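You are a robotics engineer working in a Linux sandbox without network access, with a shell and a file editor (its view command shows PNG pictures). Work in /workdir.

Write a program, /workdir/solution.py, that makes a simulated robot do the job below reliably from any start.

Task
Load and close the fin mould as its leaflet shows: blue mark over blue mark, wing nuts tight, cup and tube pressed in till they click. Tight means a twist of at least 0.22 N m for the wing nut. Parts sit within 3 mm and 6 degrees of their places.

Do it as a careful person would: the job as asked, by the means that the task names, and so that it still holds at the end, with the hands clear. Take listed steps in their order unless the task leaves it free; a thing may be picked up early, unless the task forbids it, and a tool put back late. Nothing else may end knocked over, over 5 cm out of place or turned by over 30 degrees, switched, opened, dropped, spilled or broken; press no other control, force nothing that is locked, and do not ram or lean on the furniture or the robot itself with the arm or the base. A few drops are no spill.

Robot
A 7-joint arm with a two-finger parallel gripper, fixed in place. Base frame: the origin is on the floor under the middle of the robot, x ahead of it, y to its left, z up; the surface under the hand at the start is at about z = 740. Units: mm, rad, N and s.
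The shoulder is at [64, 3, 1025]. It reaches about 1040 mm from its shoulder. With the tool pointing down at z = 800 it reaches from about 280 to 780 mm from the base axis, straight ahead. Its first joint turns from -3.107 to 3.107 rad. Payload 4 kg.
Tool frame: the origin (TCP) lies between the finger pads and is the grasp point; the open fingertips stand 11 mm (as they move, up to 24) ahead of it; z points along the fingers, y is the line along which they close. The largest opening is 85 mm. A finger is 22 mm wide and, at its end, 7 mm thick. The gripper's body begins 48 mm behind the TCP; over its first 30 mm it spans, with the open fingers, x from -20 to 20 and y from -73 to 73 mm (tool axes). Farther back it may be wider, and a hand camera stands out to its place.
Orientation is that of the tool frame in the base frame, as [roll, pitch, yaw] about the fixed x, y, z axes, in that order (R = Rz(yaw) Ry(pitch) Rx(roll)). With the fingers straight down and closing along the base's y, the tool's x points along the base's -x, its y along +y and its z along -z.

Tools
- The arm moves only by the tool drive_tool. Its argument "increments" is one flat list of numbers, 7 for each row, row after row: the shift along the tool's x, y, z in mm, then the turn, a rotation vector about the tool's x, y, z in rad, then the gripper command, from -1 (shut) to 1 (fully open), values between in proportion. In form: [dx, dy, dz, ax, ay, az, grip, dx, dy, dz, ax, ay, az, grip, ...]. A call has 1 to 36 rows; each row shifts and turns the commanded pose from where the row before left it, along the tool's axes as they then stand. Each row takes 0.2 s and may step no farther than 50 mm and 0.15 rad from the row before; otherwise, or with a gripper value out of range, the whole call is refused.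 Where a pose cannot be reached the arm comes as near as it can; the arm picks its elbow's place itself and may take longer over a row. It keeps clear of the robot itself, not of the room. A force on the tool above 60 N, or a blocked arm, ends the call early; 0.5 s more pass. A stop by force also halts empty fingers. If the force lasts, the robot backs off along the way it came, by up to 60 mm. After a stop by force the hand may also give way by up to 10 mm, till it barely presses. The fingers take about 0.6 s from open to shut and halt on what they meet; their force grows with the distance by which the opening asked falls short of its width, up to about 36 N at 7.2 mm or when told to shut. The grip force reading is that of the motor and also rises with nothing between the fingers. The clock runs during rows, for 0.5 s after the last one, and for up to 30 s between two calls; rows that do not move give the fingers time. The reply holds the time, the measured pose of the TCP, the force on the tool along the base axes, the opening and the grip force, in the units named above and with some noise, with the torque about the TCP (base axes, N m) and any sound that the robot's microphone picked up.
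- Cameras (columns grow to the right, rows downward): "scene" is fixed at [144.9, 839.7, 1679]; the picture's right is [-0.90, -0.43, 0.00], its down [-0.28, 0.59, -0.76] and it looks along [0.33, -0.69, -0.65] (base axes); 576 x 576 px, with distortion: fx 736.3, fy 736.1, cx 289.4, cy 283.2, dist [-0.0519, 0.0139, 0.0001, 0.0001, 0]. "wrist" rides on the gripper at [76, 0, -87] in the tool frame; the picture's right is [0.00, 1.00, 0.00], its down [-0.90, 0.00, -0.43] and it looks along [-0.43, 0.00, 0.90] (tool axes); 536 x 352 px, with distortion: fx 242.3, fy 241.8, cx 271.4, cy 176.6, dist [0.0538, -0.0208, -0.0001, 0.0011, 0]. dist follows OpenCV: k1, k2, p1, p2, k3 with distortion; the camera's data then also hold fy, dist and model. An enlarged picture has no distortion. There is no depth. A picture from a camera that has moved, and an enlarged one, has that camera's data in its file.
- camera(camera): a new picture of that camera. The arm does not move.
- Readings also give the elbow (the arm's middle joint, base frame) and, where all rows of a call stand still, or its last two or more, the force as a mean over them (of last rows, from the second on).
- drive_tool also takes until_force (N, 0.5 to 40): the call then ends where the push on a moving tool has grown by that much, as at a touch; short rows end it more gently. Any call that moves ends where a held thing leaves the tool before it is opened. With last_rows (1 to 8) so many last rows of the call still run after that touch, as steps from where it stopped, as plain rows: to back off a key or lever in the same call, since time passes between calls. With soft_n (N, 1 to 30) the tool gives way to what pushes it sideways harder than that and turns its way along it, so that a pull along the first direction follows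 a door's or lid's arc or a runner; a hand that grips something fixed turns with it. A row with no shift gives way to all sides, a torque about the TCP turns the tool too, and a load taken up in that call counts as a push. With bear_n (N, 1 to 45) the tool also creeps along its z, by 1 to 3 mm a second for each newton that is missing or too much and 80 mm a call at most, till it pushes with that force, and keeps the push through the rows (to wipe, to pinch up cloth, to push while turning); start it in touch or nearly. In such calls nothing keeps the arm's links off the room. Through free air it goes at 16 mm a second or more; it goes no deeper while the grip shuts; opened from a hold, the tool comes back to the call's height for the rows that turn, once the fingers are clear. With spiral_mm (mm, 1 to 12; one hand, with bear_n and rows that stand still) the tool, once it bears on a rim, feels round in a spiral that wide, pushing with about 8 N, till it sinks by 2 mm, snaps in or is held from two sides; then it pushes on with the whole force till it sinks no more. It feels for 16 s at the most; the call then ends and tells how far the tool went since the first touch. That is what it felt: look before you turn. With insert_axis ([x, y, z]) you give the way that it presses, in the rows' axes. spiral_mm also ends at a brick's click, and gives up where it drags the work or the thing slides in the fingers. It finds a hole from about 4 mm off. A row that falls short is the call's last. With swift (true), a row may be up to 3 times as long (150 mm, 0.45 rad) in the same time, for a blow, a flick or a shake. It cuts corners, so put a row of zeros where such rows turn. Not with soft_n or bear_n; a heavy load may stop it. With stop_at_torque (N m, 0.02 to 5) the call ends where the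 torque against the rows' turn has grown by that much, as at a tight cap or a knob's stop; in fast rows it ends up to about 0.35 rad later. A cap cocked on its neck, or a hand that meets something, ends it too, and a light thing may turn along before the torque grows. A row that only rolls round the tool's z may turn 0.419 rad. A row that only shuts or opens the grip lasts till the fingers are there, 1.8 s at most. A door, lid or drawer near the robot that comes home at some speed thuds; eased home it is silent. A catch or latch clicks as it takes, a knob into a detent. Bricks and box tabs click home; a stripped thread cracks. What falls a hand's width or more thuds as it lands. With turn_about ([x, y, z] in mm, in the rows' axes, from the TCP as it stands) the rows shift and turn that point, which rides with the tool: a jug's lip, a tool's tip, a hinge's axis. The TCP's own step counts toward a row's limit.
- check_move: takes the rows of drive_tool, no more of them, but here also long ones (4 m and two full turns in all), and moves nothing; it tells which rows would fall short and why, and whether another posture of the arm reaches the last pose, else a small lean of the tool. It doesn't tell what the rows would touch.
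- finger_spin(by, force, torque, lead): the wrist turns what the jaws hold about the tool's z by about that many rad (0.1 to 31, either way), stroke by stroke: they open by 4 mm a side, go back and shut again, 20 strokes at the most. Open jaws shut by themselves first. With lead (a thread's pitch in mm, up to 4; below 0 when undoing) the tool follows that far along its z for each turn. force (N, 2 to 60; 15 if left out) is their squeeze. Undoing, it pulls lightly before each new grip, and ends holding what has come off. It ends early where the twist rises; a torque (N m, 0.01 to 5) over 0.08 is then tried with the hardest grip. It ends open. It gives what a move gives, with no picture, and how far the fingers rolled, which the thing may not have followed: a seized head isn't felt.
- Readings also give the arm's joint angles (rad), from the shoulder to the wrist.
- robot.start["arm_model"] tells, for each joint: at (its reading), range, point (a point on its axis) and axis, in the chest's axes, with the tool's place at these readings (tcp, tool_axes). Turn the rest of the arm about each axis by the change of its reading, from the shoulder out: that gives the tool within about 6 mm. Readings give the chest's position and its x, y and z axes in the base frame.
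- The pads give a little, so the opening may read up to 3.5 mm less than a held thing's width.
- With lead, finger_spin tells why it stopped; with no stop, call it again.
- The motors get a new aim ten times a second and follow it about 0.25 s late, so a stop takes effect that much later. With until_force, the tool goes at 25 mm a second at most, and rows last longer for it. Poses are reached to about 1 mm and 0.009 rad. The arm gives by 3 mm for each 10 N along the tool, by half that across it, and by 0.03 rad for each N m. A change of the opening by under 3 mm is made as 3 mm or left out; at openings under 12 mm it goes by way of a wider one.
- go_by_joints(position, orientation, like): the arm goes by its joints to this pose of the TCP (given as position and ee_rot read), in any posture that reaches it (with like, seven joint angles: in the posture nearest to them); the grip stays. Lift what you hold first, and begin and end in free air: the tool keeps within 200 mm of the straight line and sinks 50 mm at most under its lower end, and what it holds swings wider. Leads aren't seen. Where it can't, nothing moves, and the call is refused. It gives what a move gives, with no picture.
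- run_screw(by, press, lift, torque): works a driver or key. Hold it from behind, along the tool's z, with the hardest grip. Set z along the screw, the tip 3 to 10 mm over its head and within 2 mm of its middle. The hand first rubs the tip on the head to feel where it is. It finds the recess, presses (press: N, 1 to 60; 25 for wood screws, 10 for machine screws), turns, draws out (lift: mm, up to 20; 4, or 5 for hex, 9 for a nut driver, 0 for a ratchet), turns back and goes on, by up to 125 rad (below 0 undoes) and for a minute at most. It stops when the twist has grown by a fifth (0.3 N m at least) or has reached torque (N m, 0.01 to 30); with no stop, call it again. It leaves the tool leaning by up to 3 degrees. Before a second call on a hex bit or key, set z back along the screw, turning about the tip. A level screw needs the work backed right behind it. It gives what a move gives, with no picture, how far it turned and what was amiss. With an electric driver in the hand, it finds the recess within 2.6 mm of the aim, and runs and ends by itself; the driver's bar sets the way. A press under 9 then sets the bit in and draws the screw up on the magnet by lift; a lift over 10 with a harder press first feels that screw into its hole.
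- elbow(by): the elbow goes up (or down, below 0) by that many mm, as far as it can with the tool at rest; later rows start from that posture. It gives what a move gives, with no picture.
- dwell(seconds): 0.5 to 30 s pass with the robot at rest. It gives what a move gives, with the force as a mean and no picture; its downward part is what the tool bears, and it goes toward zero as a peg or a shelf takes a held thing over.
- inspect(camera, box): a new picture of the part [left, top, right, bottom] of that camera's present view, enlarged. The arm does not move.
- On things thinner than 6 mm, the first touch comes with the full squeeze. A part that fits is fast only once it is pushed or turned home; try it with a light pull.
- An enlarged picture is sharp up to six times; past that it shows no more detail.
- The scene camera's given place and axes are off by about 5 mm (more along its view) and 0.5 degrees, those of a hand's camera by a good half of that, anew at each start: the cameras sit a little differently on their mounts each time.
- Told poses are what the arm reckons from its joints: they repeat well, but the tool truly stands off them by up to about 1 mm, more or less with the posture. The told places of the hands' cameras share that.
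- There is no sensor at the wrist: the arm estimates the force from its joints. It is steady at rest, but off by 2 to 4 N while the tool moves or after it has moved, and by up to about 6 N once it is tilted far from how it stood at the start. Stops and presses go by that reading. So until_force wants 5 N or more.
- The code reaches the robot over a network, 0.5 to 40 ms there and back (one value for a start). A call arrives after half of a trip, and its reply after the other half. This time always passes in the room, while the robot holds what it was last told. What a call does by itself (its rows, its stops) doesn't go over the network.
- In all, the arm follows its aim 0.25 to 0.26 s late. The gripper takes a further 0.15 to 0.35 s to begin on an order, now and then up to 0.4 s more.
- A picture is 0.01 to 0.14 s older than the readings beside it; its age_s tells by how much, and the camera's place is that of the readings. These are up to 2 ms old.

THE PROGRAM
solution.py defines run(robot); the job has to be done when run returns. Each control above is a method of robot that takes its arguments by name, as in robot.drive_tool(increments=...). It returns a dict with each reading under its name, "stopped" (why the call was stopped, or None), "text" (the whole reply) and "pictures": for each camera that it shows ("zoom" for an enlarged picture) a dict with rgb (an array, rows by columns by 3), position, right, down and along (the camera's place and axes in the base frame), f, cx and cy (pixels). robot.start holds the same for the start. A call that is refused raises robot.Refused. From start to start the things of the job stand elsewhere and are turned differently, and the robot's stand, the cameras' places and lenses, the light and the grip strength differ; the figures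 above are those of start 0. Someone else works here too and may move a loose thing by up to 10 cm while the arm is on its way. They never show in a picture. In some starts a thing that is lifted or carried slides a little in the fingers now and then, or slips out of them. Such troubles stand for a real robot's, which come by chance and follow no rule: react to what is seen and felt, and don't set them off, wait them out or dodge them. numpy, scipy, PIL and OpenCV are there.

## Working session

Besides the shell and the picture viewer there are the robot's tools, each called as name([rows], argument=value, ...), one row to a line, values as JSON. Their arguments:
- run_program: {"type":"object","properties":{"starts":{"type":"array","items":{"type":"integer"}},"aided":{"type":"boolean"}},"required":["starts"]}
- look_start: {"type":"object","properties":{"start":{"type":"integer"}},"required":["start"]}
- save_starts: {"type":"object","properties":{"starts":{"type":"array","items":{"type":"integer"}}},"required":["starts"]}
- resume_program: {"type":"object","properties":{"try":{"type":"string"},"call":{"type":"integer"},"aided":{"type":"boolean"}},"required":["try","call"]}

Start 0 reads:
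clock: 0.0
position: [459.5, -17.5, 1031.3]
ee_rot: [-3.14, 0.0, 3.138]
contact_force: [0.0, 0.0, 0.0]
ft_torque: [0.0, 0.0, 0.0]
grip_width: 85.3
gripper_force: 0.1
joint angles: [2.208, -0.901, 1.314, 1.658, 0.874, 1.717, 2.272]
elbow: [262.0, -256.0, 1290.8]
chest position: [-0.2, -0.1, 1024.9]
chest axes: [[1.0, 0.0, 0.0], [0.0, 1.0, 0.0], [0.0, 0.0, 1.0]]
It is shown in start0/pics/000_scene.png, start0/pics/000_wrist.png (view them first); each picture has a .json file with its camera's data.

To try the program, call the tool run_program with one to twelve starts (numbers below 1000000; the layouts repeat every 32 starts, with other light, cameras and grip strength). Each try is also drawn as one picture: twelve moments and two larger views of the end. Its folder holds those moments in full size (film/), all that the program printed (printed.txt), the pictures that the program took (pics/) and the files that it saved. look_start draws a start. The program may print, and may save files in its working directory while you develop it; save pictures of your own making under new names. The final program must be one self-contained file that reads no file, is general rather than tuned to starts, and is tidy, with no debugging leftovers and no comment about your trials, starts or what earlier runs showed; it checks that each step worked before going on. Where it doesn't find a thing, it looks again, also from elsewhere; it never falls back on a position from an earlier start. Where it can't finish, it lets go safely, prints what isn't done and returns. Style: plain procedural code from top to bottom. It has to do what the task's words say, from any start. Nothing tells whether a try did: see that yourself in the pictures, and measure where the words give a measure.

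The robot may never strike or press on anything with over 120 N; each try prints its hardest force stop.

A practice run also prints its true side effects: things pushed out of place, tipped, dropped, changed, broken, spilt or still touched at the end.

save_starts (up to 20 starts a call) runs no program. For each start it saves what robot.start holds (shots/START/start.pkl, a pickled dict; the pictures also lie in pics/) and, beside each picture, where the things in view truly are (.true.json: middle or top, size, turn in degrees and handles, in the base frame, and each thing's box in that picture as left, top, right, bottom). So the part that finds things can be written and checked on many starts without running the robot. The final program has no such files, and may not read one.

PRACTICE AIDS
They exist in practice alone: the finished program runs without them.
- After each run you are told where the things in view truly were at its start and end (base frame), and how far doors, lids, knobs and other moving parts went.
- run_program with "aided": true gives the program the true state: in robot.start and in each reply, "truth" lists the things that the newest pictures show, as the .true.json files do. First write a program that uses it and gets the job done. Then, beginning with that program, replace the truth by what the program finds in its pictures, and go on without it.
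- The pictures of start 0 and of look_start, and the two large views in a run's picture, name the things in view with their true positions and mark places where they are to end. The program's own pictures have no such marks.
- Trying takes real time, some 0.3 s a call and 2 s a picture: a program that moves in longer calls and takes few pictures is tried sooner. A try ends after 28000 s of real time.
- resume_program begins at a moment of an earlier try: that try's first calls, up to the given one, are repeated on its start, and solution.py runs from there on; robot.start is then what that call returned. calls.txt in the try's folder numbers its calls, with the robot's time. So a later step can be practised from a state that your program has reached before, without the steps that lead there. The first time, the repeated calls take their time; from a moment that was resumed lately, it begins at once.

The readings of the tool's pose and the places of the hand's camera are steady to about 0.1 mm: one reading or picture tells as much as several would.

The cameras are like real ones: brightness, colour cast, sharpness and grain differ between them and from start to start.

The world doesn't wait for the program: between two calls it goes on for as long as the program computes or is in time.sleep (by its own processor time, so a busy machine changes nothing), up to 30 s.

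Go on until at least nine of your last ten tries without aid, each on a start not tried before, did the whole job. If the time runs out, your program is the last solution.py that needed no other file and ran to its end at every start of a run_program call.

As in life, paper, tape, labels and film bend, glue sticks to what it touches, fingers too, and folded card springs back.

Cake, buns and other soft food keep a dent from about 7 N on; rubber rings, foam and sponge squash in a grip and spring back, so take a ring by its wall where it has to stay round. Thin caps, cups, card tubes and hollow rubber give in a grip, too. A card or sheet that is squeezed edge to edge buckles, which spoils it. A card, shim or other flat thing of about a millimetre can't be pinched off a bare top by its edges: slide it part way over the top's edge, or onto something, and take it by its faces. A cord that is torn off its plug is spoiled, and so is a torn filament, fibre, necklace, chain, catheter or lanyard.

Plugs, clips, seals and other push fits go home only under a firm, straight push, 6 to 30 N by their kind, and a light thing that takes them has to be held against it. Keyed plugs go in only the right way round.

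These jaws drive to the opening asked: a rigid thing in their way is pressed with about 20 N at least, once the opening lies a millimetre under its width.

```bash
cd /workdir; ls -laR . | head -50; cat start0/pics/*.json; nproc; python3 -c "import numpy, scipy, cv2, PIL; print(numpy.__version__, scipy.__version__, cv2.__version__, PIL.__version__)"
```

```text
.:
total 16
drwxr-xr-x  4 agent agent 4096 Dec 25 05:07 .
drwxr-xr-x 22 root  root  4096 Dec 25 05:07 ..
drwxr-xr-x  2 agent agent 4096 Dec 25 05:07 pics
drwxr-xr-x  3 agent agent 4096 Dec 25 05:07 start0

./pics:
total 8
drwxr-xr-x 2 agent agent 4096 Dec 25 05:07 .
drwxr-xr-x 4 agent agent 4096 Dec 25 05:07 ..

./start0:
total 12
drwxr-xr-x 3 agent agent 4096 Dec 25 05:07 .
drwxr-xr-x 4 agent agent 4096 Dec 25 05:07 ..
drwxr-xr-x 2 agent agent 4096 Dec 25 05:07 pics

./start0/pics:
total 764
drwxr-xr-x 2 agent agent   4096 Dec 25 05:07 .
drwxr-xr-x 3 agent agent   4096 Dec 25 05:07 ..
-rw-r--r-- 1 agent agent    275 Jan  1  1970 000_scene.json
-rw-r--r-- 1 agent agent 481606 Jan  1  1970 000_scene.png
-rw-r--r-- 1 agent agent    270 Jan  1  1970 000_wrist.json
-rw-r--r-- 1 agent agent 278974 Jan  1  1970 000_wrist.png
{"position": [144.9, 839.7, 1679.0], "right": [-0.9022, -0.4313, 0.0], "down": [-0.2803, 0.5862, -0.7601], "along": [0.3279, -0.6858, -0.6498], "f": 736.3, "cx": 289.4, "cy": 283.2, "fy": 736.1, "dist": [-0.0519, 0.0139, 0.0001, 0.0001, 0], "model": "radial", "age_s": 0.051}{"position": [383.0, -18.1, 1118.2], "right": [0.0016, 1.0, -0.0005], "down": [0.9028, -0.0013, 0.43], "along": [0.43, -0.0012, -0.9028], "f": 242.3, "cx": 271.4, "cy": 176.6, "fy": 241.8, "dist": [0.0538, -0.0208, -0.0001, 0.0011, 0], "model": "radial", "age_s": 0.019}2
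2.3.5 1.16.1 4.12.0 12.3.0
```

View /workdir/start0/pics/000_scene.png

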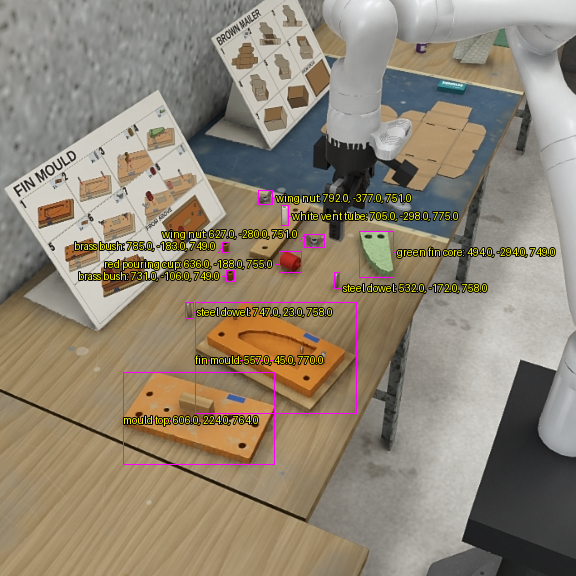

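View /workdir/start0/pics/000_wrist.png

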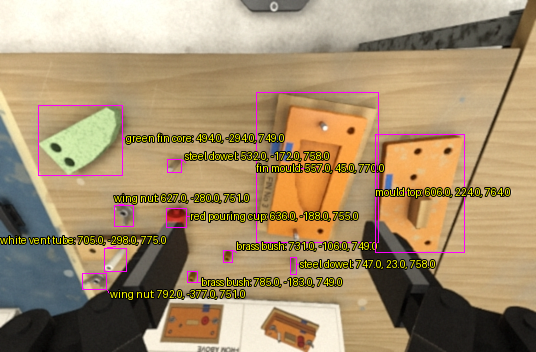

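save_starts(starts=[0,1,2,3,4,5,6,7,8,9,10,11,12,13,14,15,16,17,18,19])

```text
shots/0: start.pkl, pics/000_scene.true.json, pics/000_wrist.true.json
shots/1: start.pkl, pics/000_scene.true.json, pics/000_wrist.true.json
shots/2: start.pkl, pics/000_scene.true.json, pics/000_wrist.true.json
shots/3: start.pkl, pics/000_scene.true.json, pics/000_wrist.true.json
shots/4: start.pkl, pics/000_scene.true.json, pics/000_wrist.true.json
shots/5: start.pkl, pics/000_scene.true.json, pics/000_wrist.true.json
shots/6: start.pkl, pics/000_scene.true.json, pics/000_wrist.true.json
shots/7: start.pkl, pics/000_scene.true.json, pics/000_wrist.true.json
shots/8: start.pkl, pics/000_scene.true.json, pics/000_wrist.true.json
shots/9: start.pkl, pics/000_scene.true.json, pics/000_wrist.true.json
shots/10: start.pkl, pics/000_scene.true.json, pics/000_wrist.true.json
shots/11: start.pkl, pics/000_scene.true.json, pics/000_wrist.true.json
shots/12: start.pkl, pics/000_scene.true.json, pics/000_wrist.true.json
shots/13: start.pkl, pics/000_scene.true.json, pics/000_wrist.true.json
shots/14: start.pkl, pics/000_scene.true.json, pics/000_wrist.true.json
shots/15: start.pkl, pics/000_scene.true.json, pics/000_wrist.true.json
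shots/16: start.pkl, pics/000_scene.true.json, pics/000_wrist.true.json
shots/17: start.pkl, pics/000_scene.true.json, pics/000_wrist.true.json
shots/18: start.pkl, pics/000_scene.true.json, pics/000_wrist.true.json
shots/19: start.pkl, pics/000_scene.true.json, pics/000_wrist.true.json
```

```bash
cd /workdir; cat > solution.py <<'E'
def run(robot):
    s = robot.start
    print({k: v for k, v in s.items() if k not in ('pictures',)})
    for box in ([0,85,240,325],[0,150,110,260],[60,110,170,220],[120,90,230,200],[30,220,140,330],[90,170,200,280],[130,150,240,260],[190,295,360,420],[120,365,280,470],[210,180,320,290],[310,215,410,315]):
        r = robot.inspect(camera='scene', box=box)
        print(r['text'], r['pictures']['zoom']['rgb'].shape)
E
```

```text
(no output)
```

run_program(starts=[0], aided=true)

```text
start 0: the program ran to its end; ended at 0 s after 11 calls; force stops 0; side effects: none; picture: runs/002_start0/film.png
truly, at the start (base frame, mm): fin mould middle [557.0, 45.0, 770.0], turned -9.0 degrees; steel dowel middle [747.0, 23.0, 758.0], turned -100.0 degrees; steel dowel middle [532.0, -172.0, 758.0], turned 136.0 degrees; brass bush middle [731.0, -106.0, 749.0], turned 168.0 degrees; brass bush middle [785.0, -183.0, 749.0], turned -48.0 degrees; green fin core middle [494.0, -294.0, 749.0], turned 116.0 degrees; mould top middle [606.0, 224.0, 764.0], turned 6.0 degrees; wing nut middle [792.0, -377.0, 751.0], turned 68.0 degrees; wing nut middle [627.0, -280.0, 751.0], turned 11.0 degrees; red pouring cup middle [636.0, -188.0, 755.0], turned 77.0 degrees; white vent tube middle [705.0, -298.0, 775.0], turned -90.0 degrees
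truly, at the end (base frame, mm): fin mould middle [557.0, 45.0, 770.0], turned -9.0 degrees; steel dowel middle [747.0, 23.0, 758.0], turned -100.0 degrees; steel dowel middle [532.0, -172.0, 758.0], turned 136.0 degrees; brass bush middle [731.0, -106.0, 749.0], turned 168.0 degrees; brass bush middle [785.0, -183.0, 749.0], turned -48.0 degrees; green fin core middle [494.0, -294.0, 749.0], turned 116.0 degrees; mould top middle [606.0, 224.0, 764.0], turned 6.0 degrees; wing nut middle [792.0, -377.0, 751.0], turned 68.0 degrees; wing nut middle [627.0, -280.0, 751.0], turned 11.0 degrees; red pouring cup middle [636.0, -188.0, 755.0], turned 77.0 degrees; white vent tube middle [705.0, -298.0, 775.0], turned -90.0 degrees
, 13.0, 17.0], 'yaw': 168.0, 'tilt': 0, 'foot_top_z': [740.0, 757.0]}, {'name': 'brass bush', 'centre': [785.0, -183.0, 749.0], 'size': [14.0, 13.0, 17.0], 'yaw': -48.0, 'tilt': 0, 'foot_top_z': [740.0, 757.0]}, {'name': 'green fin core', 'centre': [494.0, -294.0, 749.0], 'size': [132.0, 58.0, 17.0], 'yaw': 116.0, 'tilt': 0, 'foot_top_z': [740.0, 757.0]}, {'name': 'mould top', 'centre': [606.0, 224.0, 764.0], 'size': [220.0, 110.0, 48.0], 'yaw': 6.0, 'tilt': 0, 'foot_top_z': [740.0, 788.0]}, {'name': 'wing nut', 'centre': [792.0, -377.0, 751.0], 'size': [42.0, 23.0, 22.0], 'yaw': 68.0, 'tilt': 0, 'foot_top_z': [740.0, 762.0]}, {'name': 'wing nut', 'centre': [627.0, -280.0, 751.0], 'size': [42.0, 23.0, 22.0], 'yaw': 11.0, 'tilt': 0, 'foot_top_z': [740.0, 762.0]}, {'name': 'red pouring cup', 'centre': [636.0, -188.0, 755.0], 'size': [32.0, 30.0, 40.0], 'yaw': 77.0, 'tilt': 90, 'foot_top_z': [740.0, 770.0]}, {'name': 'white vent tube', 'centre': [705.0, -298.0, 775.0], 'size': [13.0, 12.0, 50.0], 'yaw': -90.0, 'tilt': 0, 'foot_top_z': [750.0, 800.0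]}], 'arm_model': {'at': [2.20784, -0.90146, 1.31441, 1.65806, 0.87458, 1.71758, 2.27259], 'range': [[-3.05433, 3.05433], [-2.19911, 2.19911], [-3.05433, 3.05433], [0.03491, 2.53073], [-3.05433, 3.05433], [-2.04204, 2.04204], [-3.05433, 3.05433]], 'point': [[60.0, 0.0, -128.4], [64.3, 3.2, 0.0], [167.6, -125.6, 130.5], [262.1, -256.1, 265.9], [392.1, -96.8, 300.8], [459.8, -16.8, 316.0], [459.6, -17.1, 148.6]], 'axis': [[0.0, 0.0, 1.0], [-0.8038, -0.5949, 0.0], [-0.4665, 0.6304, -0.6205], [-0.5609, 0.3316, 0.7586], [-0.6407, -0.7542, -0.144], [-0.762, 0.6475, -0.0012], [0.0006, 0.0026, 1.0]], 'slides': [False, False, False, False, False, False, False], 'tcp': [459.5, -17.5, 6.5], 'tool_axes': [[-1.0, 0.0026, 0.0006], [0.0026, 1.0, -0.0026], [-0.0006, -0.0026, -1.0]]}}
2.37 times; it has an f, cx and cy of its own (576, 576, 3)
5.13 times; it has an f, cx and cy of its own (576, 576, 3)
5.16 times; it has an f, cx and cy of its own (576, 576, 3)
5.18 times; it has an f, cx and cy of its own (576, 576, 3)
5.17 times; it has an f, cx and cy of its own (576, 576, 3)
5.19 times; it has an f, cx and cy of its own (576, 576, 3)
5.21 times; it has an f, cx and cy of its own (576, 576, 3)
3.38 times; it has an f, cx and cy of its own (576, 576, 3)
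3.58 times; it has an f, cx and cy of its own (576, 576, 3)
5.23 times; it has an f, cx and cy of its own (576, 576, 3)
5.75 times; it has an f, cx and cy of its own (576, 576, 3)
```

```bash
cd /workdir; ls -R runs/002_start0; cat runs/002_start0/printed.txt | head -c 5000; echo; cat shots/0/pics/000_scene.true.json
```

```text
runs/002_start0:
calls.txt
film
film.png
pics
printed.txt
solution.py

runs/002_start0/film:
00_0s.png
01_0s.png
02_0s.png
03_0s.png
04_0s.png
05_0s.png
06_0s.png
07_0s.png
08_0s.png
09_0s.png
10_0s.png
11_0s.png

runs/002_start0/pics:
000_scene.json
000_scene.png
000_wrist.json
000_wrist.png
001_zoom.json
001_zoom.png
002_zoom.json
002_zoom.png
003_zoom.json
003_zoom.png
004_zoom.json
004_zoom.png
005_zoom.json
005_zoom.png
006_zoom.json
006_zoom.png
007_zoom.json
007_zoom.png
008_zoom.json
008_zoom.png
009_zoom.json
009_zoom.png
010_zoom.json
010_zoom.png
011_zoom.json
011_zoom.png
{'stopped': None, 'text': 'clock: 0.0\nposition: [459.5, -17.5, 1031.3]\nee_rot: [-3.14, 0.0, 3.138]\ncontact_force: [0.0, 0.0, 0.0]\nft_torque: [0.0, 0.0, 0.0]\ngrip_width: 85.3\ngripper_force: 0.1\njoint angles: [2.208, -0.901, 1.314, 1.658, 0.874, 1.717, 2.272]\nelbow: [262.0, -256.0, 1290.8]\nchest position: [-0.2, -0.1, 1024.9]\nchest axes: [[1.0, 0.0, 0.0], [0.0, 1.0, 0.0], [0.0, 0.0, 1.0]]', 'clock': 0.0, 'position': [459.5, -17.5, 1031.3], 'ee_rot': [-3.14, 0.0, 3.138], 'contact_force': [0.0, 0.0, 0.0], 'ft_torque': [0.0, 0.0, 0.0], 'grip_width': 85.3, 'gripper_force': 0.1, 'joint angles': [2.208, -0.901, 1.314, 1.658, 0.874, 1.717, 2.272], 'elbow': [262.0, -256.0, 1290.8], 'chest position': [-0.2, -0.1, 1024.9], 'chest axes': [[1.0, 0.0, 0.0], [0.0, 1.0, 0.0], [0.0, 0.0, 1.0]], 'truth': [{'name': 'fin mould', 'centre': [557.0, 45.0, 770.0], 'size': [244.0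, 146.0, 60.0], 'yaw': -9.0, 'tilt': 0, 'foot_top_z': [740.0, 800.0]}, {'name': 'steel dowel', 'centre': [747.0, 23.0, 758.0], 'size': [10.0, 10.0, 36.0], 'yaw': -100.0, 'tilt': 0, 'foot_top_z': [740.0, 776.0]}, {'name': 'steel dowel', 'centre': [532.0, -172.0, 758.0], 'size': [10.0, 10.0, 36.0], 'yaw': 136.0, 'tilt': 0, 'foot_top_z': [740.0, 776.0]}, {'name': 'brass bush', 'centre': [731.0, -106.0, 749.0], 'size': [14.0, 13.0, 17.0], 'yaw': 168.0, 'tilt': 0, 'foot_top_z': [740.0, 757.0]}, {'name': 'brass bush', 'centre': [785.0, -183.0, 749.0], 'size': [14.0, 13.0, 17.0], 'yaw': -48.0, 'tilt': 0, 'foot_top_z': [740.0, 757.0]}, {'name': 'green fin core', 'centre': [494.0, -294.0, 749.0], 'size': [132.0, 58.0, 17.0], 'yaw': 116.0, 'tilt': 0, 'foot_top_z': [740.0, 757.0]}, {'name': 'mould top', 'centre': [606.0, 224.0, 764.0], 'size': [220.0, 110.0, 48.0], 'yaw': 6.0, 'tilt': 0, 'foot_top_z': [740.0, 788.0]}, {'name': 'wing nut', 'centre': [792.0, -377.0, 751.0], 'size': [42.0, 23.0, 22.0], 'yaw': 68.0, 'tilt': 0, 'foot_top_z': [740.0, 762.0]}, {'name': 'wing nut', 'centre': [627.0, -280.0, 751.0], 'size': [42.0, 23.0, 22.0], 'yaw': 11.0, 'tilt': 0, 'foot_top_z': [740.0, 762.0]}, {'name': 'red pouring cup', 'centre': [636.0, -188.0, 755.0], 'size': [32.0, 30.0, 40.0], 'yaw': 77.0, 'tilt': 90, 'foot_top_z': [740.0, 770.0]}, {'name': 'white vent tube', 'centre': [705.0, -298.0, 775.0], 'size': [13.0, 12.0, 50.0], 'yaw': -90.0, 'tilt': 0, 'foot_top_z': [750.0, 800.0]}], 'arm_model': {'at': [2.20784, -0.90146, 1.31441, 1.65806, 0.87458, 1.71758, 2.27259], 'range': [[-3.05433, 3.05433], [-2.19911, 2.19911], [-3.05433, 3.05433], [0.03491, 2.53073], [-3.05433, 3.05433], [-2.04204, 2.04204], [-3.05433, 3.05433]], 'point': [[60.0, 0.0, -128.4], [64.3, 3.2, 0.0], [167.6, -125.6, 130.5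], [262.1, -256.1, 265.9], [392.1, -96.8, 300.8], [459.8, -16.8, 316.0], [459.6, -17.1, 148.6]], 'axis': [[0.0, 0.0, 1.0], [-0.8038, -0.5949, 0.0], [-0.4665, 0.6304, -0.6205], [-0.5609, 0.3316, 0.7586], [-0.6407, -0.7542, -0.144], [-0.762, 0.6475, -0.0012], [0.0006, 0.0026, 1.0]], 'slides': [False, False, False, False, False, False, False], 'tcp': [459.5, -17.5, 6.5], 'tool_axes': [[-1.0, 0.0026, 0.0006], [0.0026, 1.0, -0.0026], [-0.0006, -0.0026, -1.0]]}}
2.37 times; it has an f, cx and cy of its own (576, 576, 3)
5.13 times; it has an f, cx and cy of its own (576, 576, 3)
5.16 times; it has an f, cx and cy of its own (576, 576, 3)
5.18 times; it has an f, cx and cy of its own (576, 576, 3)
5.17 times; it has an f, cx and cy of its own (576, 576, 3)
5.19 times; it has an f, cx and cy of its own (576, 576, 3)
5.21 times; it has an f, cx and cy of its own (576, 576, 3)
3.38 times; it has an f, cx and cy of its own (576, 576, 3)
3.58 times; it has an f, cx and cy of its own (576, 576, 3)
5.23 times; it has an f, cx and cy of its own (576, 576, 3)
5.75 times; it has an f, cx and cy of its own (576, 576, 3)

{"time_s": 0.0, "things": [{"name": "fin mould", "centre": [557.0, 45.0, 770.0], "size": [244.0, 146.0, 60.0], "yaw": -9.0, "tilt": 0, "foot_top_z": [740.0, 800.0], "box": [195, 302, 356, 413]}, {"name": "steel dowel", "centre": [747.0, 23.0, 758.0], "size": [10.0, 10.0, 36.0], "yaw": -100.0, "tilt": 0, "foot_top_z": [740.0, 776.0], "box": [185, 302, 193, 318]}, {"name": "steel dowel", "centre": [532.0, -172.0, 758.0], "size": [10.0, 10.0, 36.0], "yaw": 136.0, "tilt": 0, "foot_top_z": [740.0, 776.0], "box": [334, 272, 339, 288]}, {"name": "brass bush", "centre": [731.0, -106.0, 749.0], "size": [14.0, 13.0, 17.0], "yaw": 168.0, "tilt": 0, "foot_top_z": [740.0, 757.0], "box":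 [226, 270, 234, 281]}, {"name": "brass bush", "centre": [785.0, -183.0, 749.0], "size": [14.0, 13.0, 17.0], "yaw": -48.0, "tilt": 0, "foot_top_z": [740.0, 757.0], "box": [222, 242, 229, 252]}, {"name": "green fin core", "centre": [494.0, -294.0, 749.0], "size": [132.0, 58.0, 17.0], "yaw": 116.0, "tilt": 0, "foot_top_z": [740.0, 757.0], "box": [359, 231, 393, 277]}, {"name": "mould top", "centre": [606.0, 224.0, 764.0], "size": [220.0, 110.0, 48.0], "yaw": 6.0, "tilt": 0, "foot_top_z": [740.0, 788.0], "box": [123, 372, 274, 464]}, {"name": "wing nut", "centre": [792.0, -377.0, 751.0], "size": [42.0, 23.0, 22.0], "yaw": 68.0, "tilt": 0, "foot_top_z": [740.0, 762.0], "box": [258, 190, 272, 204]}, {"name": "wing nut", "centre": [627.0, -280.0, 751.0], "size": [42.0, 23.0, 22.0], "yaw": 11.0, "tilt": 0, "foot_top_z": [740.0, 762.0], "box": [304, 234, 324, 247]}, {"name": "red pouring cup", "centre": [636.0, -188.0, 755.0], "size": [32.0, 30.0, 40.0], "yaw": 77.0, "tilt": 90, "foot_top_z": [740.0, 770.0], "box": [279, 251, 301, 272]}, {"name": "white vent tube", "centre": [705.0, -298.0, 775.0], "size": [13.0, 12.0, 50.0], "yaw": -90.0, "tilt": 0, "foot_top_z": [750.0, 800.0], "box": [281, 205, 288, 225]}]}
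```

View /workdir/runs/002_start0/pics/001_zoom.png

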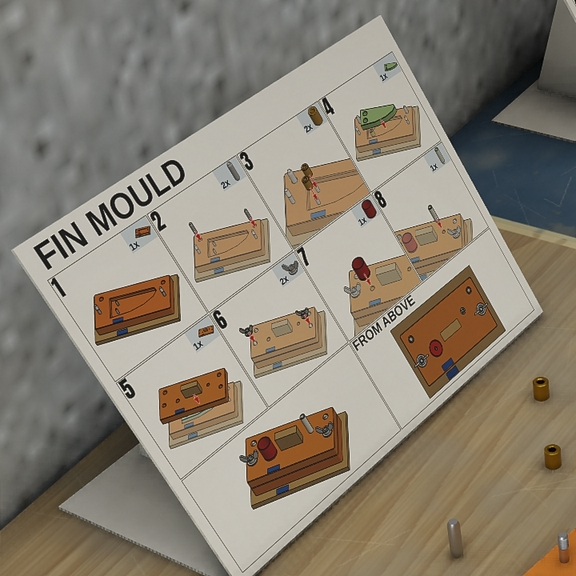

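```bash
cd /workdir; mkdir -p v; cat > mont.py <<'E'
import sys, cv2, numpy as np
def mont(files, out, cols=2, scale=1.0):
    ims=[cv2.imread(f) if isinstance(f,str) else f for f in files]
    ims=[cv2.resize(i,None,fx=scale,fy=scale,interpolation=cv2.INTER_CUBIC if scale>1 else cv2.INTER_AREA) for i in ims]
    h=max(i.shape[0] for i in ims); w=max(i.shape[1] for i in ims)
    rows=(len(ims)+cols-1)//cols
    M=np.zeros((rows*h,cols*w,3),np.uint8)
    for k,i in enumerate(ims):
        M[k//cols*h:k//cols*h+i.shape[0], k%cols*w:k%cols*w+i.shape[1]]=i
    cv2.imwrite(out,M)
if __name__=='__main__':
    mont(sys.argv[4:], sys.argv[1], int(sys.argv[2]), float(sys.argv[3]))
E
cd runs/002_start0/pics; python3 ../../../mont.py /workdir/v/a.png 3 1 002_zoom.png 003_zoom.png 004_zoom.png 005_zoom.png 006_zoom.png 007_zoom.png;  python3 ../../../mont.py /workdir/v/b.png 2 1 008_zoom.png 009_zoom.png 010_zoom.png 011_zoom.png
```

```text
(no output)
```

View /workdir/v/a.png

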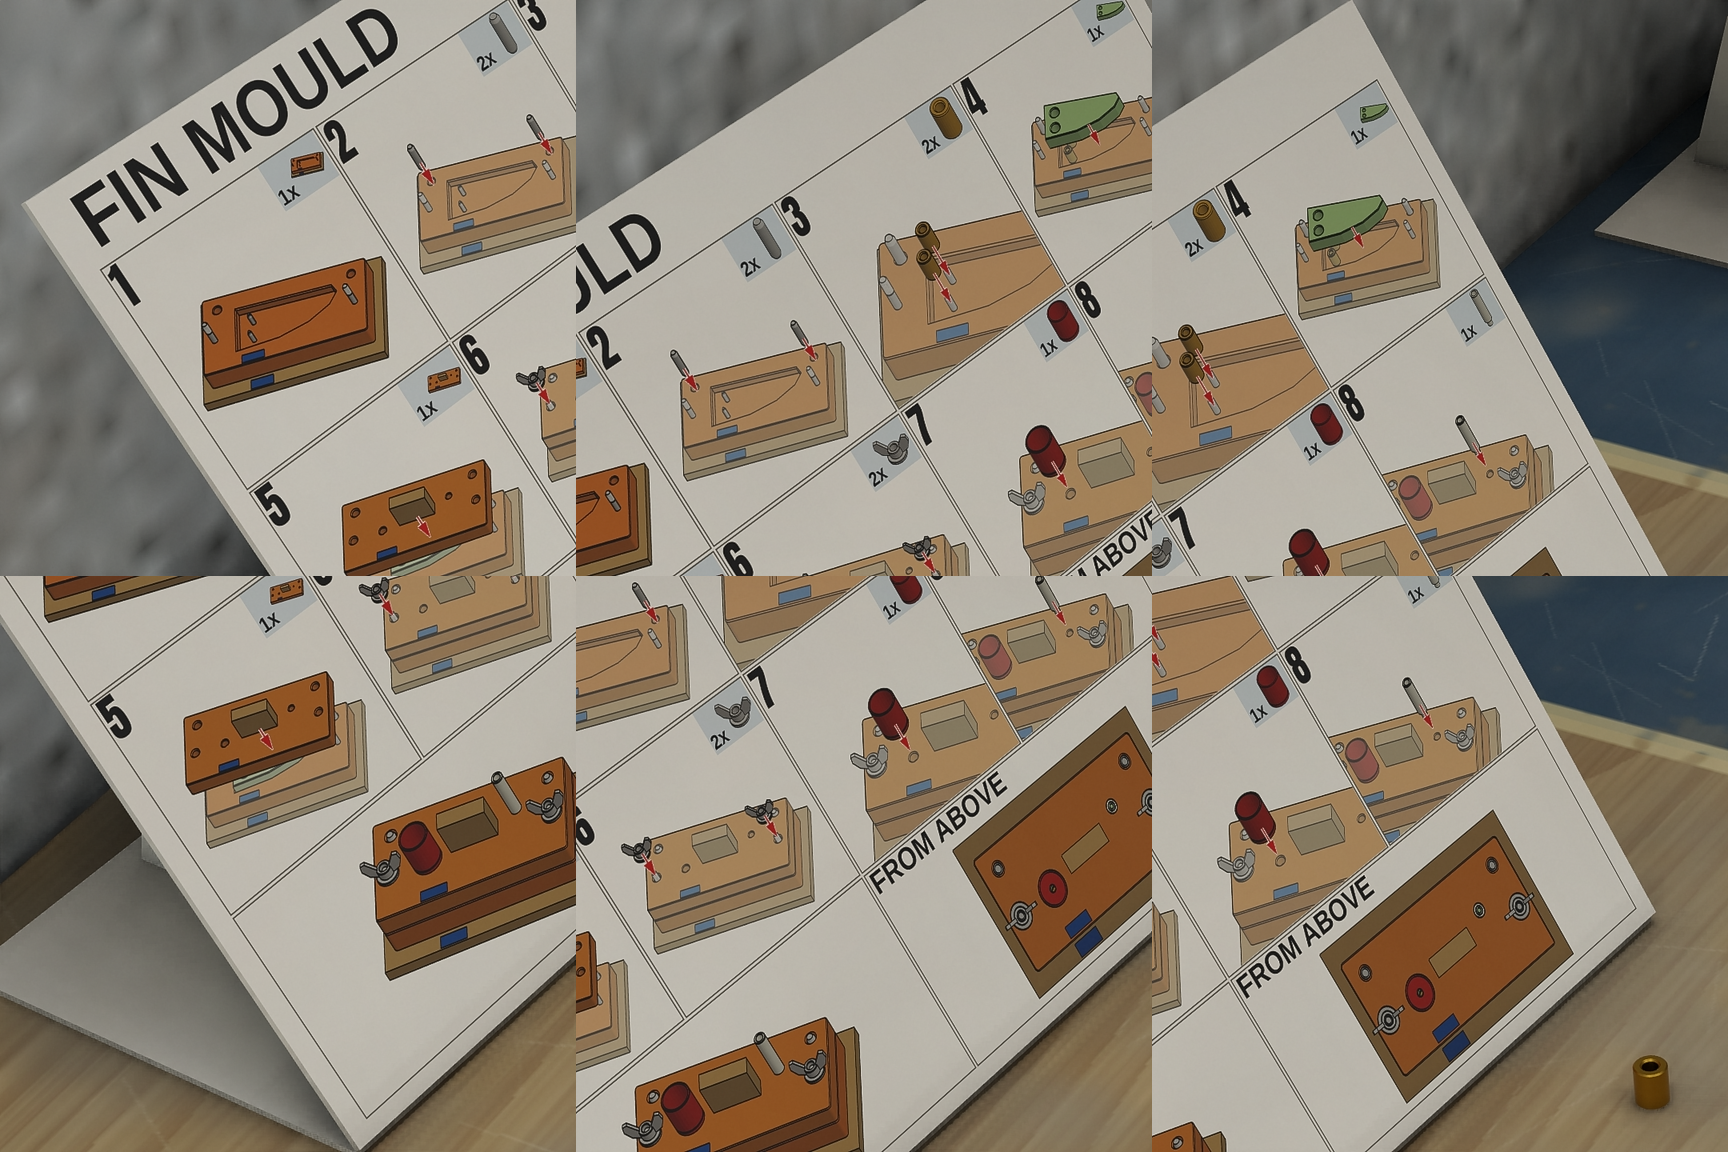

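View /workdir/v/b.png

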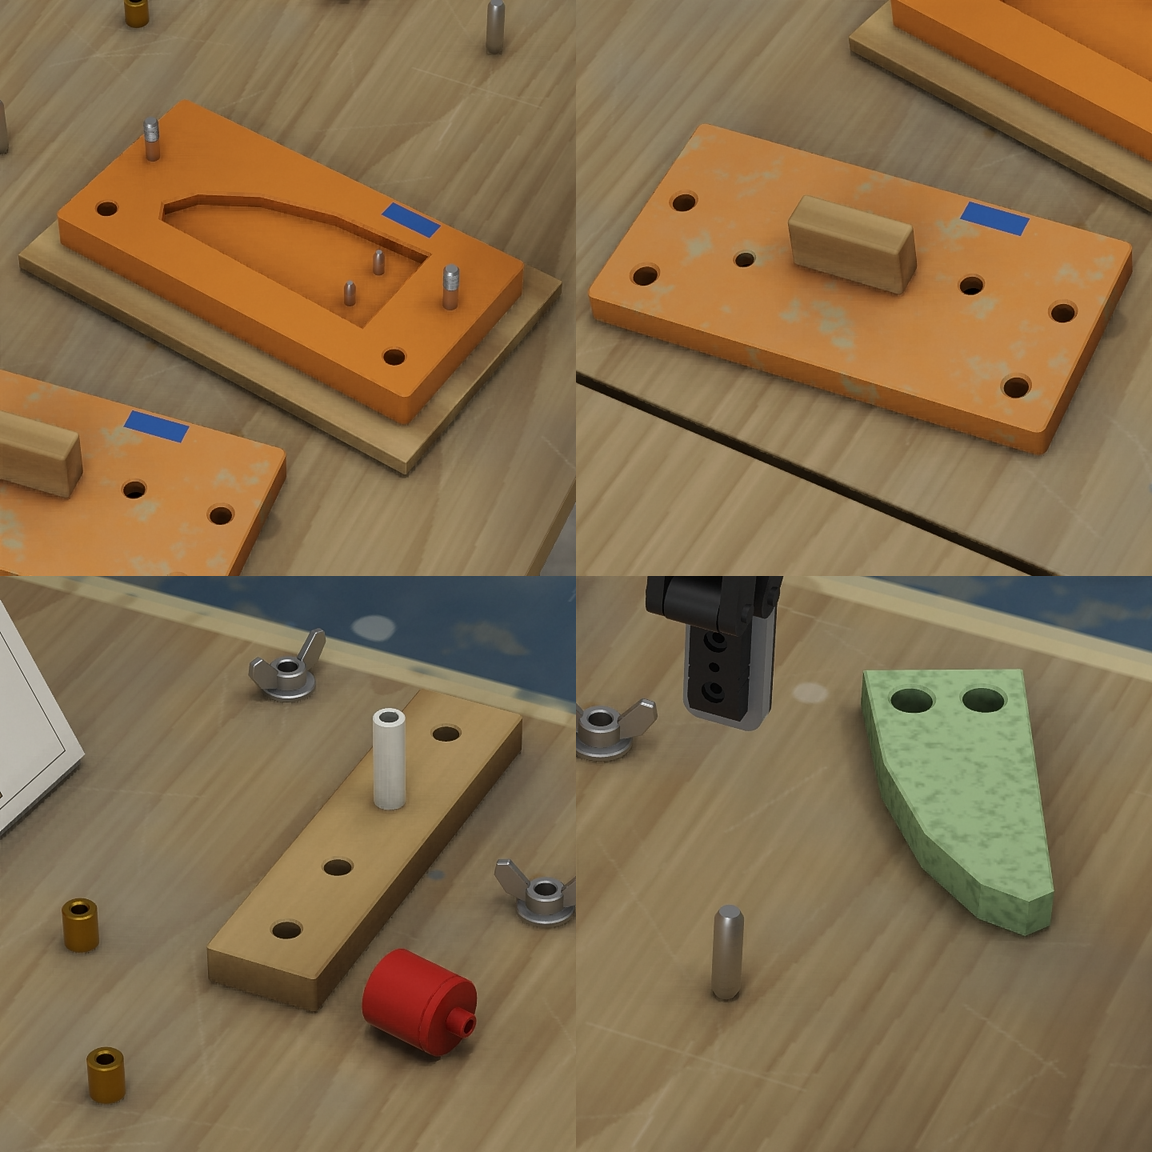

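```bash
cd /workdir; python3 - <<'E'
import json,pickle
for s in range(20):
    t=json.load(open(f'shots/{s}/pics/000_scene.true.json'))['things']
    t2=json.load(open(f'shots/{s}/pics/000_wrist.true.json'))['things']
    d=pickle.load(open(f'shots/{s}/start.pkl','rb'))
    print('---',s,d['position'],d['ee_rot'],d['pictures']['scene']['position'], len(t),len(t2))
    seen=[]
    for o in t+t2:
        k=(o['name'],tuple(o['centre']))
        if k in seen: continue
        seen.append(k)
        print('  ',o['name'][-10:].ljust(10),[int(v) for v in o['centre']],[int(v) for v in o['size']],int(o['yaw']),o['tilt'],[int(v) for v in o['foot_top_z']], {k:v for k,v in o.items() if k not in('name','centre','size','yaw','tilt','foot_top_z','box')} or '')
E
python3 mont.py v/a.png 3 1 shots/{1,2,3,4,5,6,7,8,9}/pics/000_scene.png
```

```text
--- 0 [459.5, -17.5, 1031.3] [-3.14, 0.0, 3.138] [ 144.9  839.7 1679. ] 11 11
   fin mould  [557, 45, 770] [244, 146, 60] -9 0 [740, 800] 
   teel dowel [747, 23, 758] [10, 10, 36] -100 0 [740, 776] 
   teel dowel [532, -172, 758] [10, 10, 36] 136 0 [740, 776] 
   brass bush [731, -106, 749] [14, 13, 17] 168 0 [740, 757] 
   brass bush [785, -183, 749] [14, 13, 17] -48 0 [740, 757] 
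   n fin core [494, -294, 749] [132, 58, 17] 116 0 [740, 757] 
   mould top  [606, 224, 764] [220, 110, 48] 6 0 [740, 788] 
   wing nut   [792, -377, 751] [42, 23, 22] 68 0 [740, 762] 
   wing nut   [627, -280, 751] [42, 23, 22] 11 0 [740, 762] 
   ouring cup [636, -188, 755] [32, 30, 40] 77 90 [740, 770] 
    vent tube [705, -298, 775] [13, 12, 50] -90 0 [750, 800] 
--- 1 [343.5, 305.4, 1052.5] [3.14, 0.0, -3.14] [  45.3 -646.1 1854. ] 11 11
   fin mould  [640, 109, 770] [244, 146, 60] 161 0 [740, 800] 
   teel dowel [509, -38, 758] [10, 10, 36] -146 0 [740, 776] 
   teel dowel [428, 28, 758] [10, 10, 36] -132 0 [740, 776] 
   brass bush [434, -22, 749] [14, 13, 17] -84 0 [740, 757] 
   brass bush [460, 22, 749] [14, 13, 17] 2 0 [740, 757] 
   n fin core [427, -190, 749] [132, 58, 17] -147 0 [740, 757] 
   mould top  [617, 407, 764] [220, 110, 48] -123 0 [740, 788] 
   wing nut   [562, -167, 751] [42, 23, 22] -154 0 [740, 762] 
   wing nut   [586, -85, 751] [42, 23, 22] -89 0 [740, 762] 
   ouring cup [654, -306, 755] [32, 30, 40] 0 90 [740, 770] 
    vent tube [708, -177, 775] [13, 12, 50] -117 0 [750, 800] 
--- 2 [405.4, 174.4, 1021.9] [-3.141, 0.0, 3.141] [ 297.9 -496.6 1564.4] 11 11
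   fin mould  [571, 60, 770] [244, 146, 60] -180 0 [740, 800] 
   teel dowel [761, -273, 758] [10, 10, 36] 166 0 [740, 776] 
   teel dowel [728, -41, 758] [10, 10, 36] 112 0 [740, 776] 
   brass bush [543, -222, 749] [14, 13, 17] -87 0 [740, 757] 
   brass bush [744, 25, 749] [14, 13, 17] -168 0 [740, 757] 
   n fin core [494, -119, 749] [132, 58, 17] 148 0 [740, 757] 
   mould top  [586, 351, 764] [220, 110, 48] -75 0 [740, 788] 
   wing nut   [639, -157, 751] [42, 23, 22] -109 0 [740, 762] 
   wing nut   [493, -233, 751] [42, 23, 22] -49 0 [740, 762] 
   ouring cup [758, -228, 755] [32, 30, 40] 100 90 [740, 770] 
    vent tube [704, -192, 775] [13, 12, 50] -91 0 [750, 800] 
--- 3 [317.6, 311.1, 1083.0] [-3.141, 0.0, 3.142] [  90.8 -410.2 1510.7] 11 11
   fin mould  [491, 72, 770] [244, 146, 60] -91 0 [740, 800] 
   teel dowel [618, -44, 758] [10, 10, 36] 29 0 [740, 776] 
   teel dowel [427, -137, 758] [10, 10, 36] 36 0 [740, 776] 
   brass bush [628, 137, 749] [14, 13, 17] -159 0 [740, 757] 
   brass bush [437, -183, 749] [14, 13, 17] 164 0 [740, 757] 
   n fin core [351, -129, 749] [132, 58, 17] -89 0 [740, 757] 
   mould top  [427, 397, 764] [220, 110, 48] 145 0 [740, 788] 
   wing nut   [468, -97, 751] [42, 23, 22] -9 0 [740, 762] 
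   wing nut   [353, -1, 751] [42, 23, 22] 27 0 [740, 762] 
   ouring cup [518, -210, 755] [32, 30, 40] 22 90 [740, 770] 
    vent tube [618, -208, 775] [13, 12, 50] -99 0 [750, 800] 
--- 4 [461.5, -110.6, 1087.7] [-3.142, 0.002, 3.142] [ 118.1  717.6 1459.4] 14 14
   fin mould  [473, 95, 770] [244, 146, 60] 101 0 [740, 800] 
   teel dowel [620, 238, 758] [10, 10, 36] 83 0 [740, 776] 
   teel dowel [521, -141, 758] [10, 10, 36] 174 0 [740, 776] 
   brass bush [629, 144, 749] [14, 13, 17] -111 0 [740, 757] 
   brass bush [466, -65, 749] [14, 13, 17] 64 0 [740, 757] 
   n fin core [456, -245, 749] [132, 58, 17] -15 0 [740, 757] 
   mould top  [556, 408, 764] [220, 110, 48] -78 0 [740, 788] 
   wing nut   [579, -216, 751] [42, 23, 22] -158 0 [740, 762] 
   wing nut   [632, 92, 751] [42, 23, 22] -146 0 [740, 762] 
   ouring cup [636, -5, 755] [32, 30, 40] 102 90 [733, 777] 
    vent tube [655, -148, 775] [13, 12, 50] -90 0 [750, 800] 
   lled block [655, -130, 749] [196, 48, 18] -90 0 [740, 758] 
   zinc anode [465, -330, 748] [72, 34, 16] -10 0 [740, 756] 
   lack cleat [585, -330, 748] [80, 22, 17] 5 0 [740, 757] 
--- 5 [426.4, -171.6, 1094.3] [-3.142, 0.0, 3.142] [ 213.3  485.3 1516.4] 13 13
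   fin mould  [660, 60, 770] [244, 146, 60] -97 0 [740, 800] 
   teel dowel [755, -208, 758] [10, 10, 36] 117 0 [740, 776] 
   teel dowel [533, -110, 758] [10, 10, 36] 119 0 [740, 776] 
   brass bush [540, -167, 749] [14, 13, 17] -140 0 [740, 757] 
   brass bush [583, -293, 749] [14, 13, 17] -124 0 [740, 757] 
   n fin core [358, -283, 749] [132, 58, 17] -103 0 [740, 757] 
   mould top  [443, 172, 764] [220, 110, 48] 118 0 [740, 788] 
   wing nut   [522, 3, 751] [42, 23, 22] 137 0 [740, 762] 
   wing nut   [522, -260, 751] [42, 23, 22] 104 0 [740, 762] 
   ouring cup [441, -277, 755] [32, 30, 40] -145 90 [740, 770] 
    vent tube [659, -253, 775] [13, 12, 50] -87 0 [750, 800] 
   lled block [658, -235, 749] [196, 48, 18] -87 0 [740, 758] 
   zinc anode [465, -430, 748] [72, 34, 16] -10 0 [740, 756] 
--- 6 [438.0, -94.2, 1091.0] [3.141, 0.0, 3.141] [ 276.5  694.7 1469.6] 11 11
   fin mould  [553, 96, 770] [244, 146, 60] -16 0 [740, 800] 
   teel dowel [647, -151, 758] [10, 10, 36] 140 0 [740, 776] 
   teel dowel [545, -86, 758] [10, 10, 36] -110 0 [740, 776] 
   brass bush [501, -327, 749] [14, 13, 17] 176 0 [740, 757] 
   brass bush [491, -361, 749] [14, 13, 17] 107 0 [740, 757] 
   n fin core [495, -207, 749] [132, 58, 17] -133 0 [740, 757] 
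   mould top  [516, 346, 764] [220, 110, 48] -168 0 [740, 788] 
   wing nut   [800, -19, 751] [42, 23, 22] 2 0 [740, 762] 
   wing nut   [629, -337, 751] [42, 23, 22] 87 0 [740, 762] 
   ouring cup [759, -337, 755] [32, 30, 40] 101 90 [740, 770] 
    vent tube [740, -223, 775] [13, 12, 50] -83 0 [750, 800] 
--- 7 [453.5, 191.6, 994.0] [-3.142, 0.002, -3.14] [ 425.6 -591.3 1407. ] 12 12
   fin mould  [489, 144, 770] [244, 146, 60] 81 0 [740, 800] 
   teel dowel [471, -56, 758] [10, 10, 36] 12 0 [740, 776] 
   teel dowel [582, -34, 758] [10, 10, 36] 124 0 [740, 776] 
   brass bush [663, 122, 749] [14, 13, 17] 141 0 [740, 757] 
   brass bush [518, -171, 749] [14, 13, 17] -140 0 [740, 757] 
   n fin core [418, -184, 749] [132, 58, 17] -91 0 [740, 757] 
   mould top  [480, 428, 764] [220, 110, 48] -101 0 [740, 788] 
   wing nut   [493, -108, 751] [42, 23, 22] 115 0 [740, 762] 
   wing nut   [673, 186, 751] [42, 23, 22] 99 0 [740, 762] 
   ouring cup [534, -229, 755] [32, 30, 40] 129 90 [740, 770] 
    vent tube [678, -95, 775] [13, 12, 50] -72 0 [750, 800] 
   lled block [673, -78, 749] [196, 48, 18] -72 0 [740, 758] 
--- 8 [447.4, 308.4, 1048.3] [3.142, 0.0, -3.14] [ 106.2 -373.9 1587.3] 11 11
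   fin mould  [427, 157, 770] [244, 146, 60] -86 0 [740, 800] 
   teel dowel [635, 97, 758] [10, 10, 36] -102 0 [740, 776] 
   teel dowel [700, -59, 758] [10, 10, 36] -169 0 [740, 776] 
   brass bush [700, -251, 749] [14, 13, 17] 77 0 [740, 757] 
   brass bush [646, 148, 749] [14, 13, 17] 24 0 [740, 757] 
   n fin core [513, -59, 749] [132, 58, 17] -82 0 [740, 757] 
   mould top  [683, 291, 764] [220, 110, 48] -97 0 [740, 788] 
   wing nut   [464, -254, 751] [42, 23, 22] 121 0 [740, 762] 
   wing nut   [598, 111, 751] [42, 23, 22] -93 0 [740, 762] 
   ouring cup [679, 48, 755] [32, 30, 40] 177 90 [740, 770] 
    vent tube [629, -184, 775] [13, 12, 50] -85 0 [750, 800] 
--- 9 [457.0, -49.4, 1042.9] [3.141, 0.0, 3.141] [ 219.1 -512.5 1643.9] 12 12
   fin mould  [607, 53, 770] [244, 146, 60] -177 0 [740, 800] 
   teel dowel [460, -263, 758] [10, 10, 36] -45 0 [740, 776] 
   teel dowel [503, -204, 758] [10, 10, 36] 157 0 [740, 776] 
   brass bush [444, -137, 749] [14, 13, 17] 144 0 [740, 757] 
   brass bush [568, -121, 749] [14, 13, 17] -90 0 [740, 757] 
   n fin core [407, -369, 749] [132, 58, 17] 121 0 [740, 757] 
   mould top  [448, 249, 764] [220, 110, 48] 22 0 [740, 788] 
   wing nut   [512, -349, 751] [42, 23, 22] -82 0 [740, 762] 
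   wing nut   [584, -199, 751] [42, 23, 22] 72 0 [740, 762] 
   ouring cup [720, -144, 755] [32, 30, 40] -97 90 [740, 770] 
    vent tube [611, -361, 775] [13, 12, 50] -72 0 [750, 800] 
   lled block [605, -344, 749] [196, 48, 18] -72 0 [740, 758] 
--- 10 [481.9, 250.7, 1011.1] [-3.14, 0.001, -3.136] [ 136.2 -479.1 1467.4] 11 11
   fin mould  [539, 42, 770] [244, 146, 60] 88 0 [740, 800] 
   teel dowel [472, -195, 758] [10, 10, 36] 52 0 [740, 776] 
   teel dowel [406, -106, 758] [10, 10, 36] 121 0 [740, 776] 
   brass bush [413, -32, 749] [14, 13, 17] 56 0 [740, 757] 
   brass bush [503, -136, 749] [14, 13, 17] 79 0 [740, 757] 
   n fin core [400, 79, 749] [132, 58, 17] -76 0 [740, 757] 
   mould top  [532, 301, 764] [220, 110, 48] -30 0 [740, 788] 
   wing nut   [738, -54, 751] [42, 23, 22] -44 0 [740, 762] 
   wing nut   [678, 150, 751] [42, 23, 22] 134 0 [740, 762] 
   ouring cup [579, -122, 755] [32, 30, 40] -67 90 [740, 770] 
    vent tube [668, -130, 775] [13, 12, 50] -86 0 [750, 800] 
--- 11 [427.1, 170.2, 1076.1] [-3.142, 0.0, -3.142] [-101.9  519.7 1483.7] 11 11
   fin mould  [502, 8, 770] [244, 146, 60] -88 0 [740, 800] 
   teel dowel [676, -17, 758] [10, 10, 36] 72 0 [740, 776] 
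   teel dowel [374, -62, 758] [10, 10, 36] -118 0 [740, 776] 
   brass bush [477, -208, 749] [14, 13, 17] 51 0 [740, 757] 
   brass bush [626, 118, 749] [14, 13, 17] -136 0 [740, 757] 
   n fin core [387, -325, 749] [132, 58, 17] -40 0 [740, 757] 
   mould top  [427, 326, 764] [220, 110, 48] 74 0 [740, 788] 
   wing nut   [386, -219, 751] [42, 23, 22] -81 0 [740, 762] 
   wing nut   [668, -189, 751] [42, 23, 22] -72 0 [740, 762] 
   ouring cup [601, -363, 759] [32, 30, 40] 3 103 [740, 779] 
    vent tube [598, -267, 775] [13, 12, 50] -93 0 [750, 800] 
--- 12 [540.9, -55.0, 1003.6] [3.141, 0.002, 3.142] [  90.1 -446.  1568.3] 15 15
   fin mould  [526, 65, 770] [244, 146, 60] -93 0 [740, 800] 
   teel dowel [382, 170, 758] [10, 10, 36] 139 0 [740, 776] 
   teel dowel [393, 109, 758] [10, 10, 36] 32 0 [740, 776] 
   brass bush [406, -72, 749] [14, 13, 17] -163 0 [740, 757] 
   brass bush [623, -125, 749] [14, 13, 17] -44 0 [740, 757] 
   n fin core [530, -219, 749] [132, 58, 17] 38 0 [740, 757] 
   mould top  [660, 289, 764] [220, 110, 48] -2 0 [740, 788] 
   wing nut   [650, 75, 751] [42, 23, 22] -97 0 [740, 762] 
   wing nut   [566, -109, 751] [42, 23, 22] 124 0 [740, 762] 
   ouring cup [738, -41, 755] [32, 30, 40] -143 90 [740, 770] 
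    vent tube [715, -172, 775] [13, 12, 50] -78 0 [750, 800] 
   lled block [711, -154, 749] [196, 48, 18] -78 0 [740, 758] 
   ld leaflet [902, -57, 873] [420, 193, 265] -83 0 [740, 1005] 
   lack cleat [585, -380, 748] [80, 22, 17] 5 0 [740, 757] 
   zinc anode [465, -380, 748] [72, 34, 16] -10 0 [740, 756] 
--- 13 [453.7, 73.6, 1077.0] [3.14, 0.0, 3.142] [ -21.5  626.9 1476.8] 12 12
   fin mould  [520, 228, 770] [244, 146, 60] -15 0 [740, 800] 
   teel dowel [487, -69, 758] [10, 10, 36] 88 0 [740, 776] 
   teel dowel [559, -66, 758] [10, 10, 36] 80 0 [740, 776] 
   brass bush [708, -89, 749] [14, 13, 17] -141 0 [740, 757] 
   brass bush [751, -67, 749] [14, 13, 17] 78 0 [740, 757] 
   n fin core [362, -152, 749] [132, 58, 17] 168 0 [740, 757] 
   mould top  [465, 452, 764] [220, 110, 48] -23 0 [740, 788] 
   wing nut   [485, -167, 751] [42, 23, 22] 44 0 [740, 762] 
   wing nut   [454, 76, 751] [42, 23, 22] 98 0 [740, 762] 
   ouring cup [369, -64, 755] [32, 30, 40] 63 90 [740, 770] 
    vent tube [606, -52, 775] [13, 12, 50] -90 0 [750, 800] 
   lled block [606, -34, 749] [196, 48, 18] -90 0 [740, 758] 
--- 14 [470.2, -132.1, 1020.5] [3.14, 0.0, 3.136] [ -35.2  747.8 1839.7] 15 15
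   fin mould  [534, 74, 770] [244, 146, 60] -108 0 [740, 800] 
   teel dowel [403, -298, 758] [10, 10, 36] 23 0 [740, 776] 
   teel dowel [559, -114, 758] [10, 10, 36] 121 0 [740, 776] 
   brass bush [345, -136, 749] [14, 13, 17] 95 0 [740, 757] 
   brass bush [459, -305, 749] [14, 13, 17] -129 0 [740, 757] 
   n fin core [339, -39, 749] [132, 58, 17] 102 0 [740, 757] 
   mould top  [477, 358, 764] [220, 110, 48] 52 0 [740, 788] 
   wing nut   [496, -209, 751] [42, 23, 22] 1 0 [740, 762] 
   wing nut   [459, -101, 751] [42, 23, 22] -153 0 [740, 762] 
   ouring cup [579, -294, 759] [32, 30, 40] -32 102 [739, 779] 
    vent tube [605, -198, 775] [13, 12, 50] -90 0 [750, 800] 
   lled block [605, -180, 749] [196, 48, 18] -90 0 [740, 758] 
   zinc anode [415, -380, 748] [72, 34, 16] -10 0 [740, 756] 
   lack cleat [535, -380, 748] [80, 22, 17] 5 0 [740, 757] 
   ld leaflet [804, 54, 873] [420, 193, 265] -77 0 [740, 1005] 
--- 15 [450.8, -303.3, 1050.6] [3.14, 0.0, -3.138] [ 107.   549.4 1388.3] 16 16
   fin mould  [644, 105, 770] [244, 146, 60] -179 0 [740, 800] 
   teel dowel [634, -290, 758] [10, 10, 36] -137 0 [740, 776] 
   teel dowel [476, 9, 758] [10, 10, 36] 109 0 [740, 776] 
   brass bush [574, -259, 749] [14, 13, 17] -90 0 [740, 757] 
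   brass bush [504, -167, 749] [14, 13, 17] 67 0 [740, 757] 
   n fin core [483, -277, 749] [132, 58, 17] 80 0 [740, 757] 
   mould top  [667, 281, 764] [220, 110, 48] 1 0 [740, 788] 
   wing nut   [677, -12, 751] [42, 23, 22] 89 0 [740, 762] 
   wing nut   [551, -155, 751] [42, 23, 22] 128 0 [740, 762] 
   ouring cup [449, -89, 755] [32, 30, 40] -65 90 [740, 770] 
    vent tube [707, -259, 775] [13, 12, 50] -80 0 [750, 800] 
   zinc anode [515, -430, 748] [72, 34, 16] -10 0 [740, 756] 
   lack cleat [635, -430, 748] [80, 22, 17] 5 0 [740, 757] 
   lled block [704, -241, 749] [196, 48, 18] -80 0 [740, 758] Traceback (most recent call last):
  File "<stdin>", line 12, in <module>
KeyError: 'size'
```

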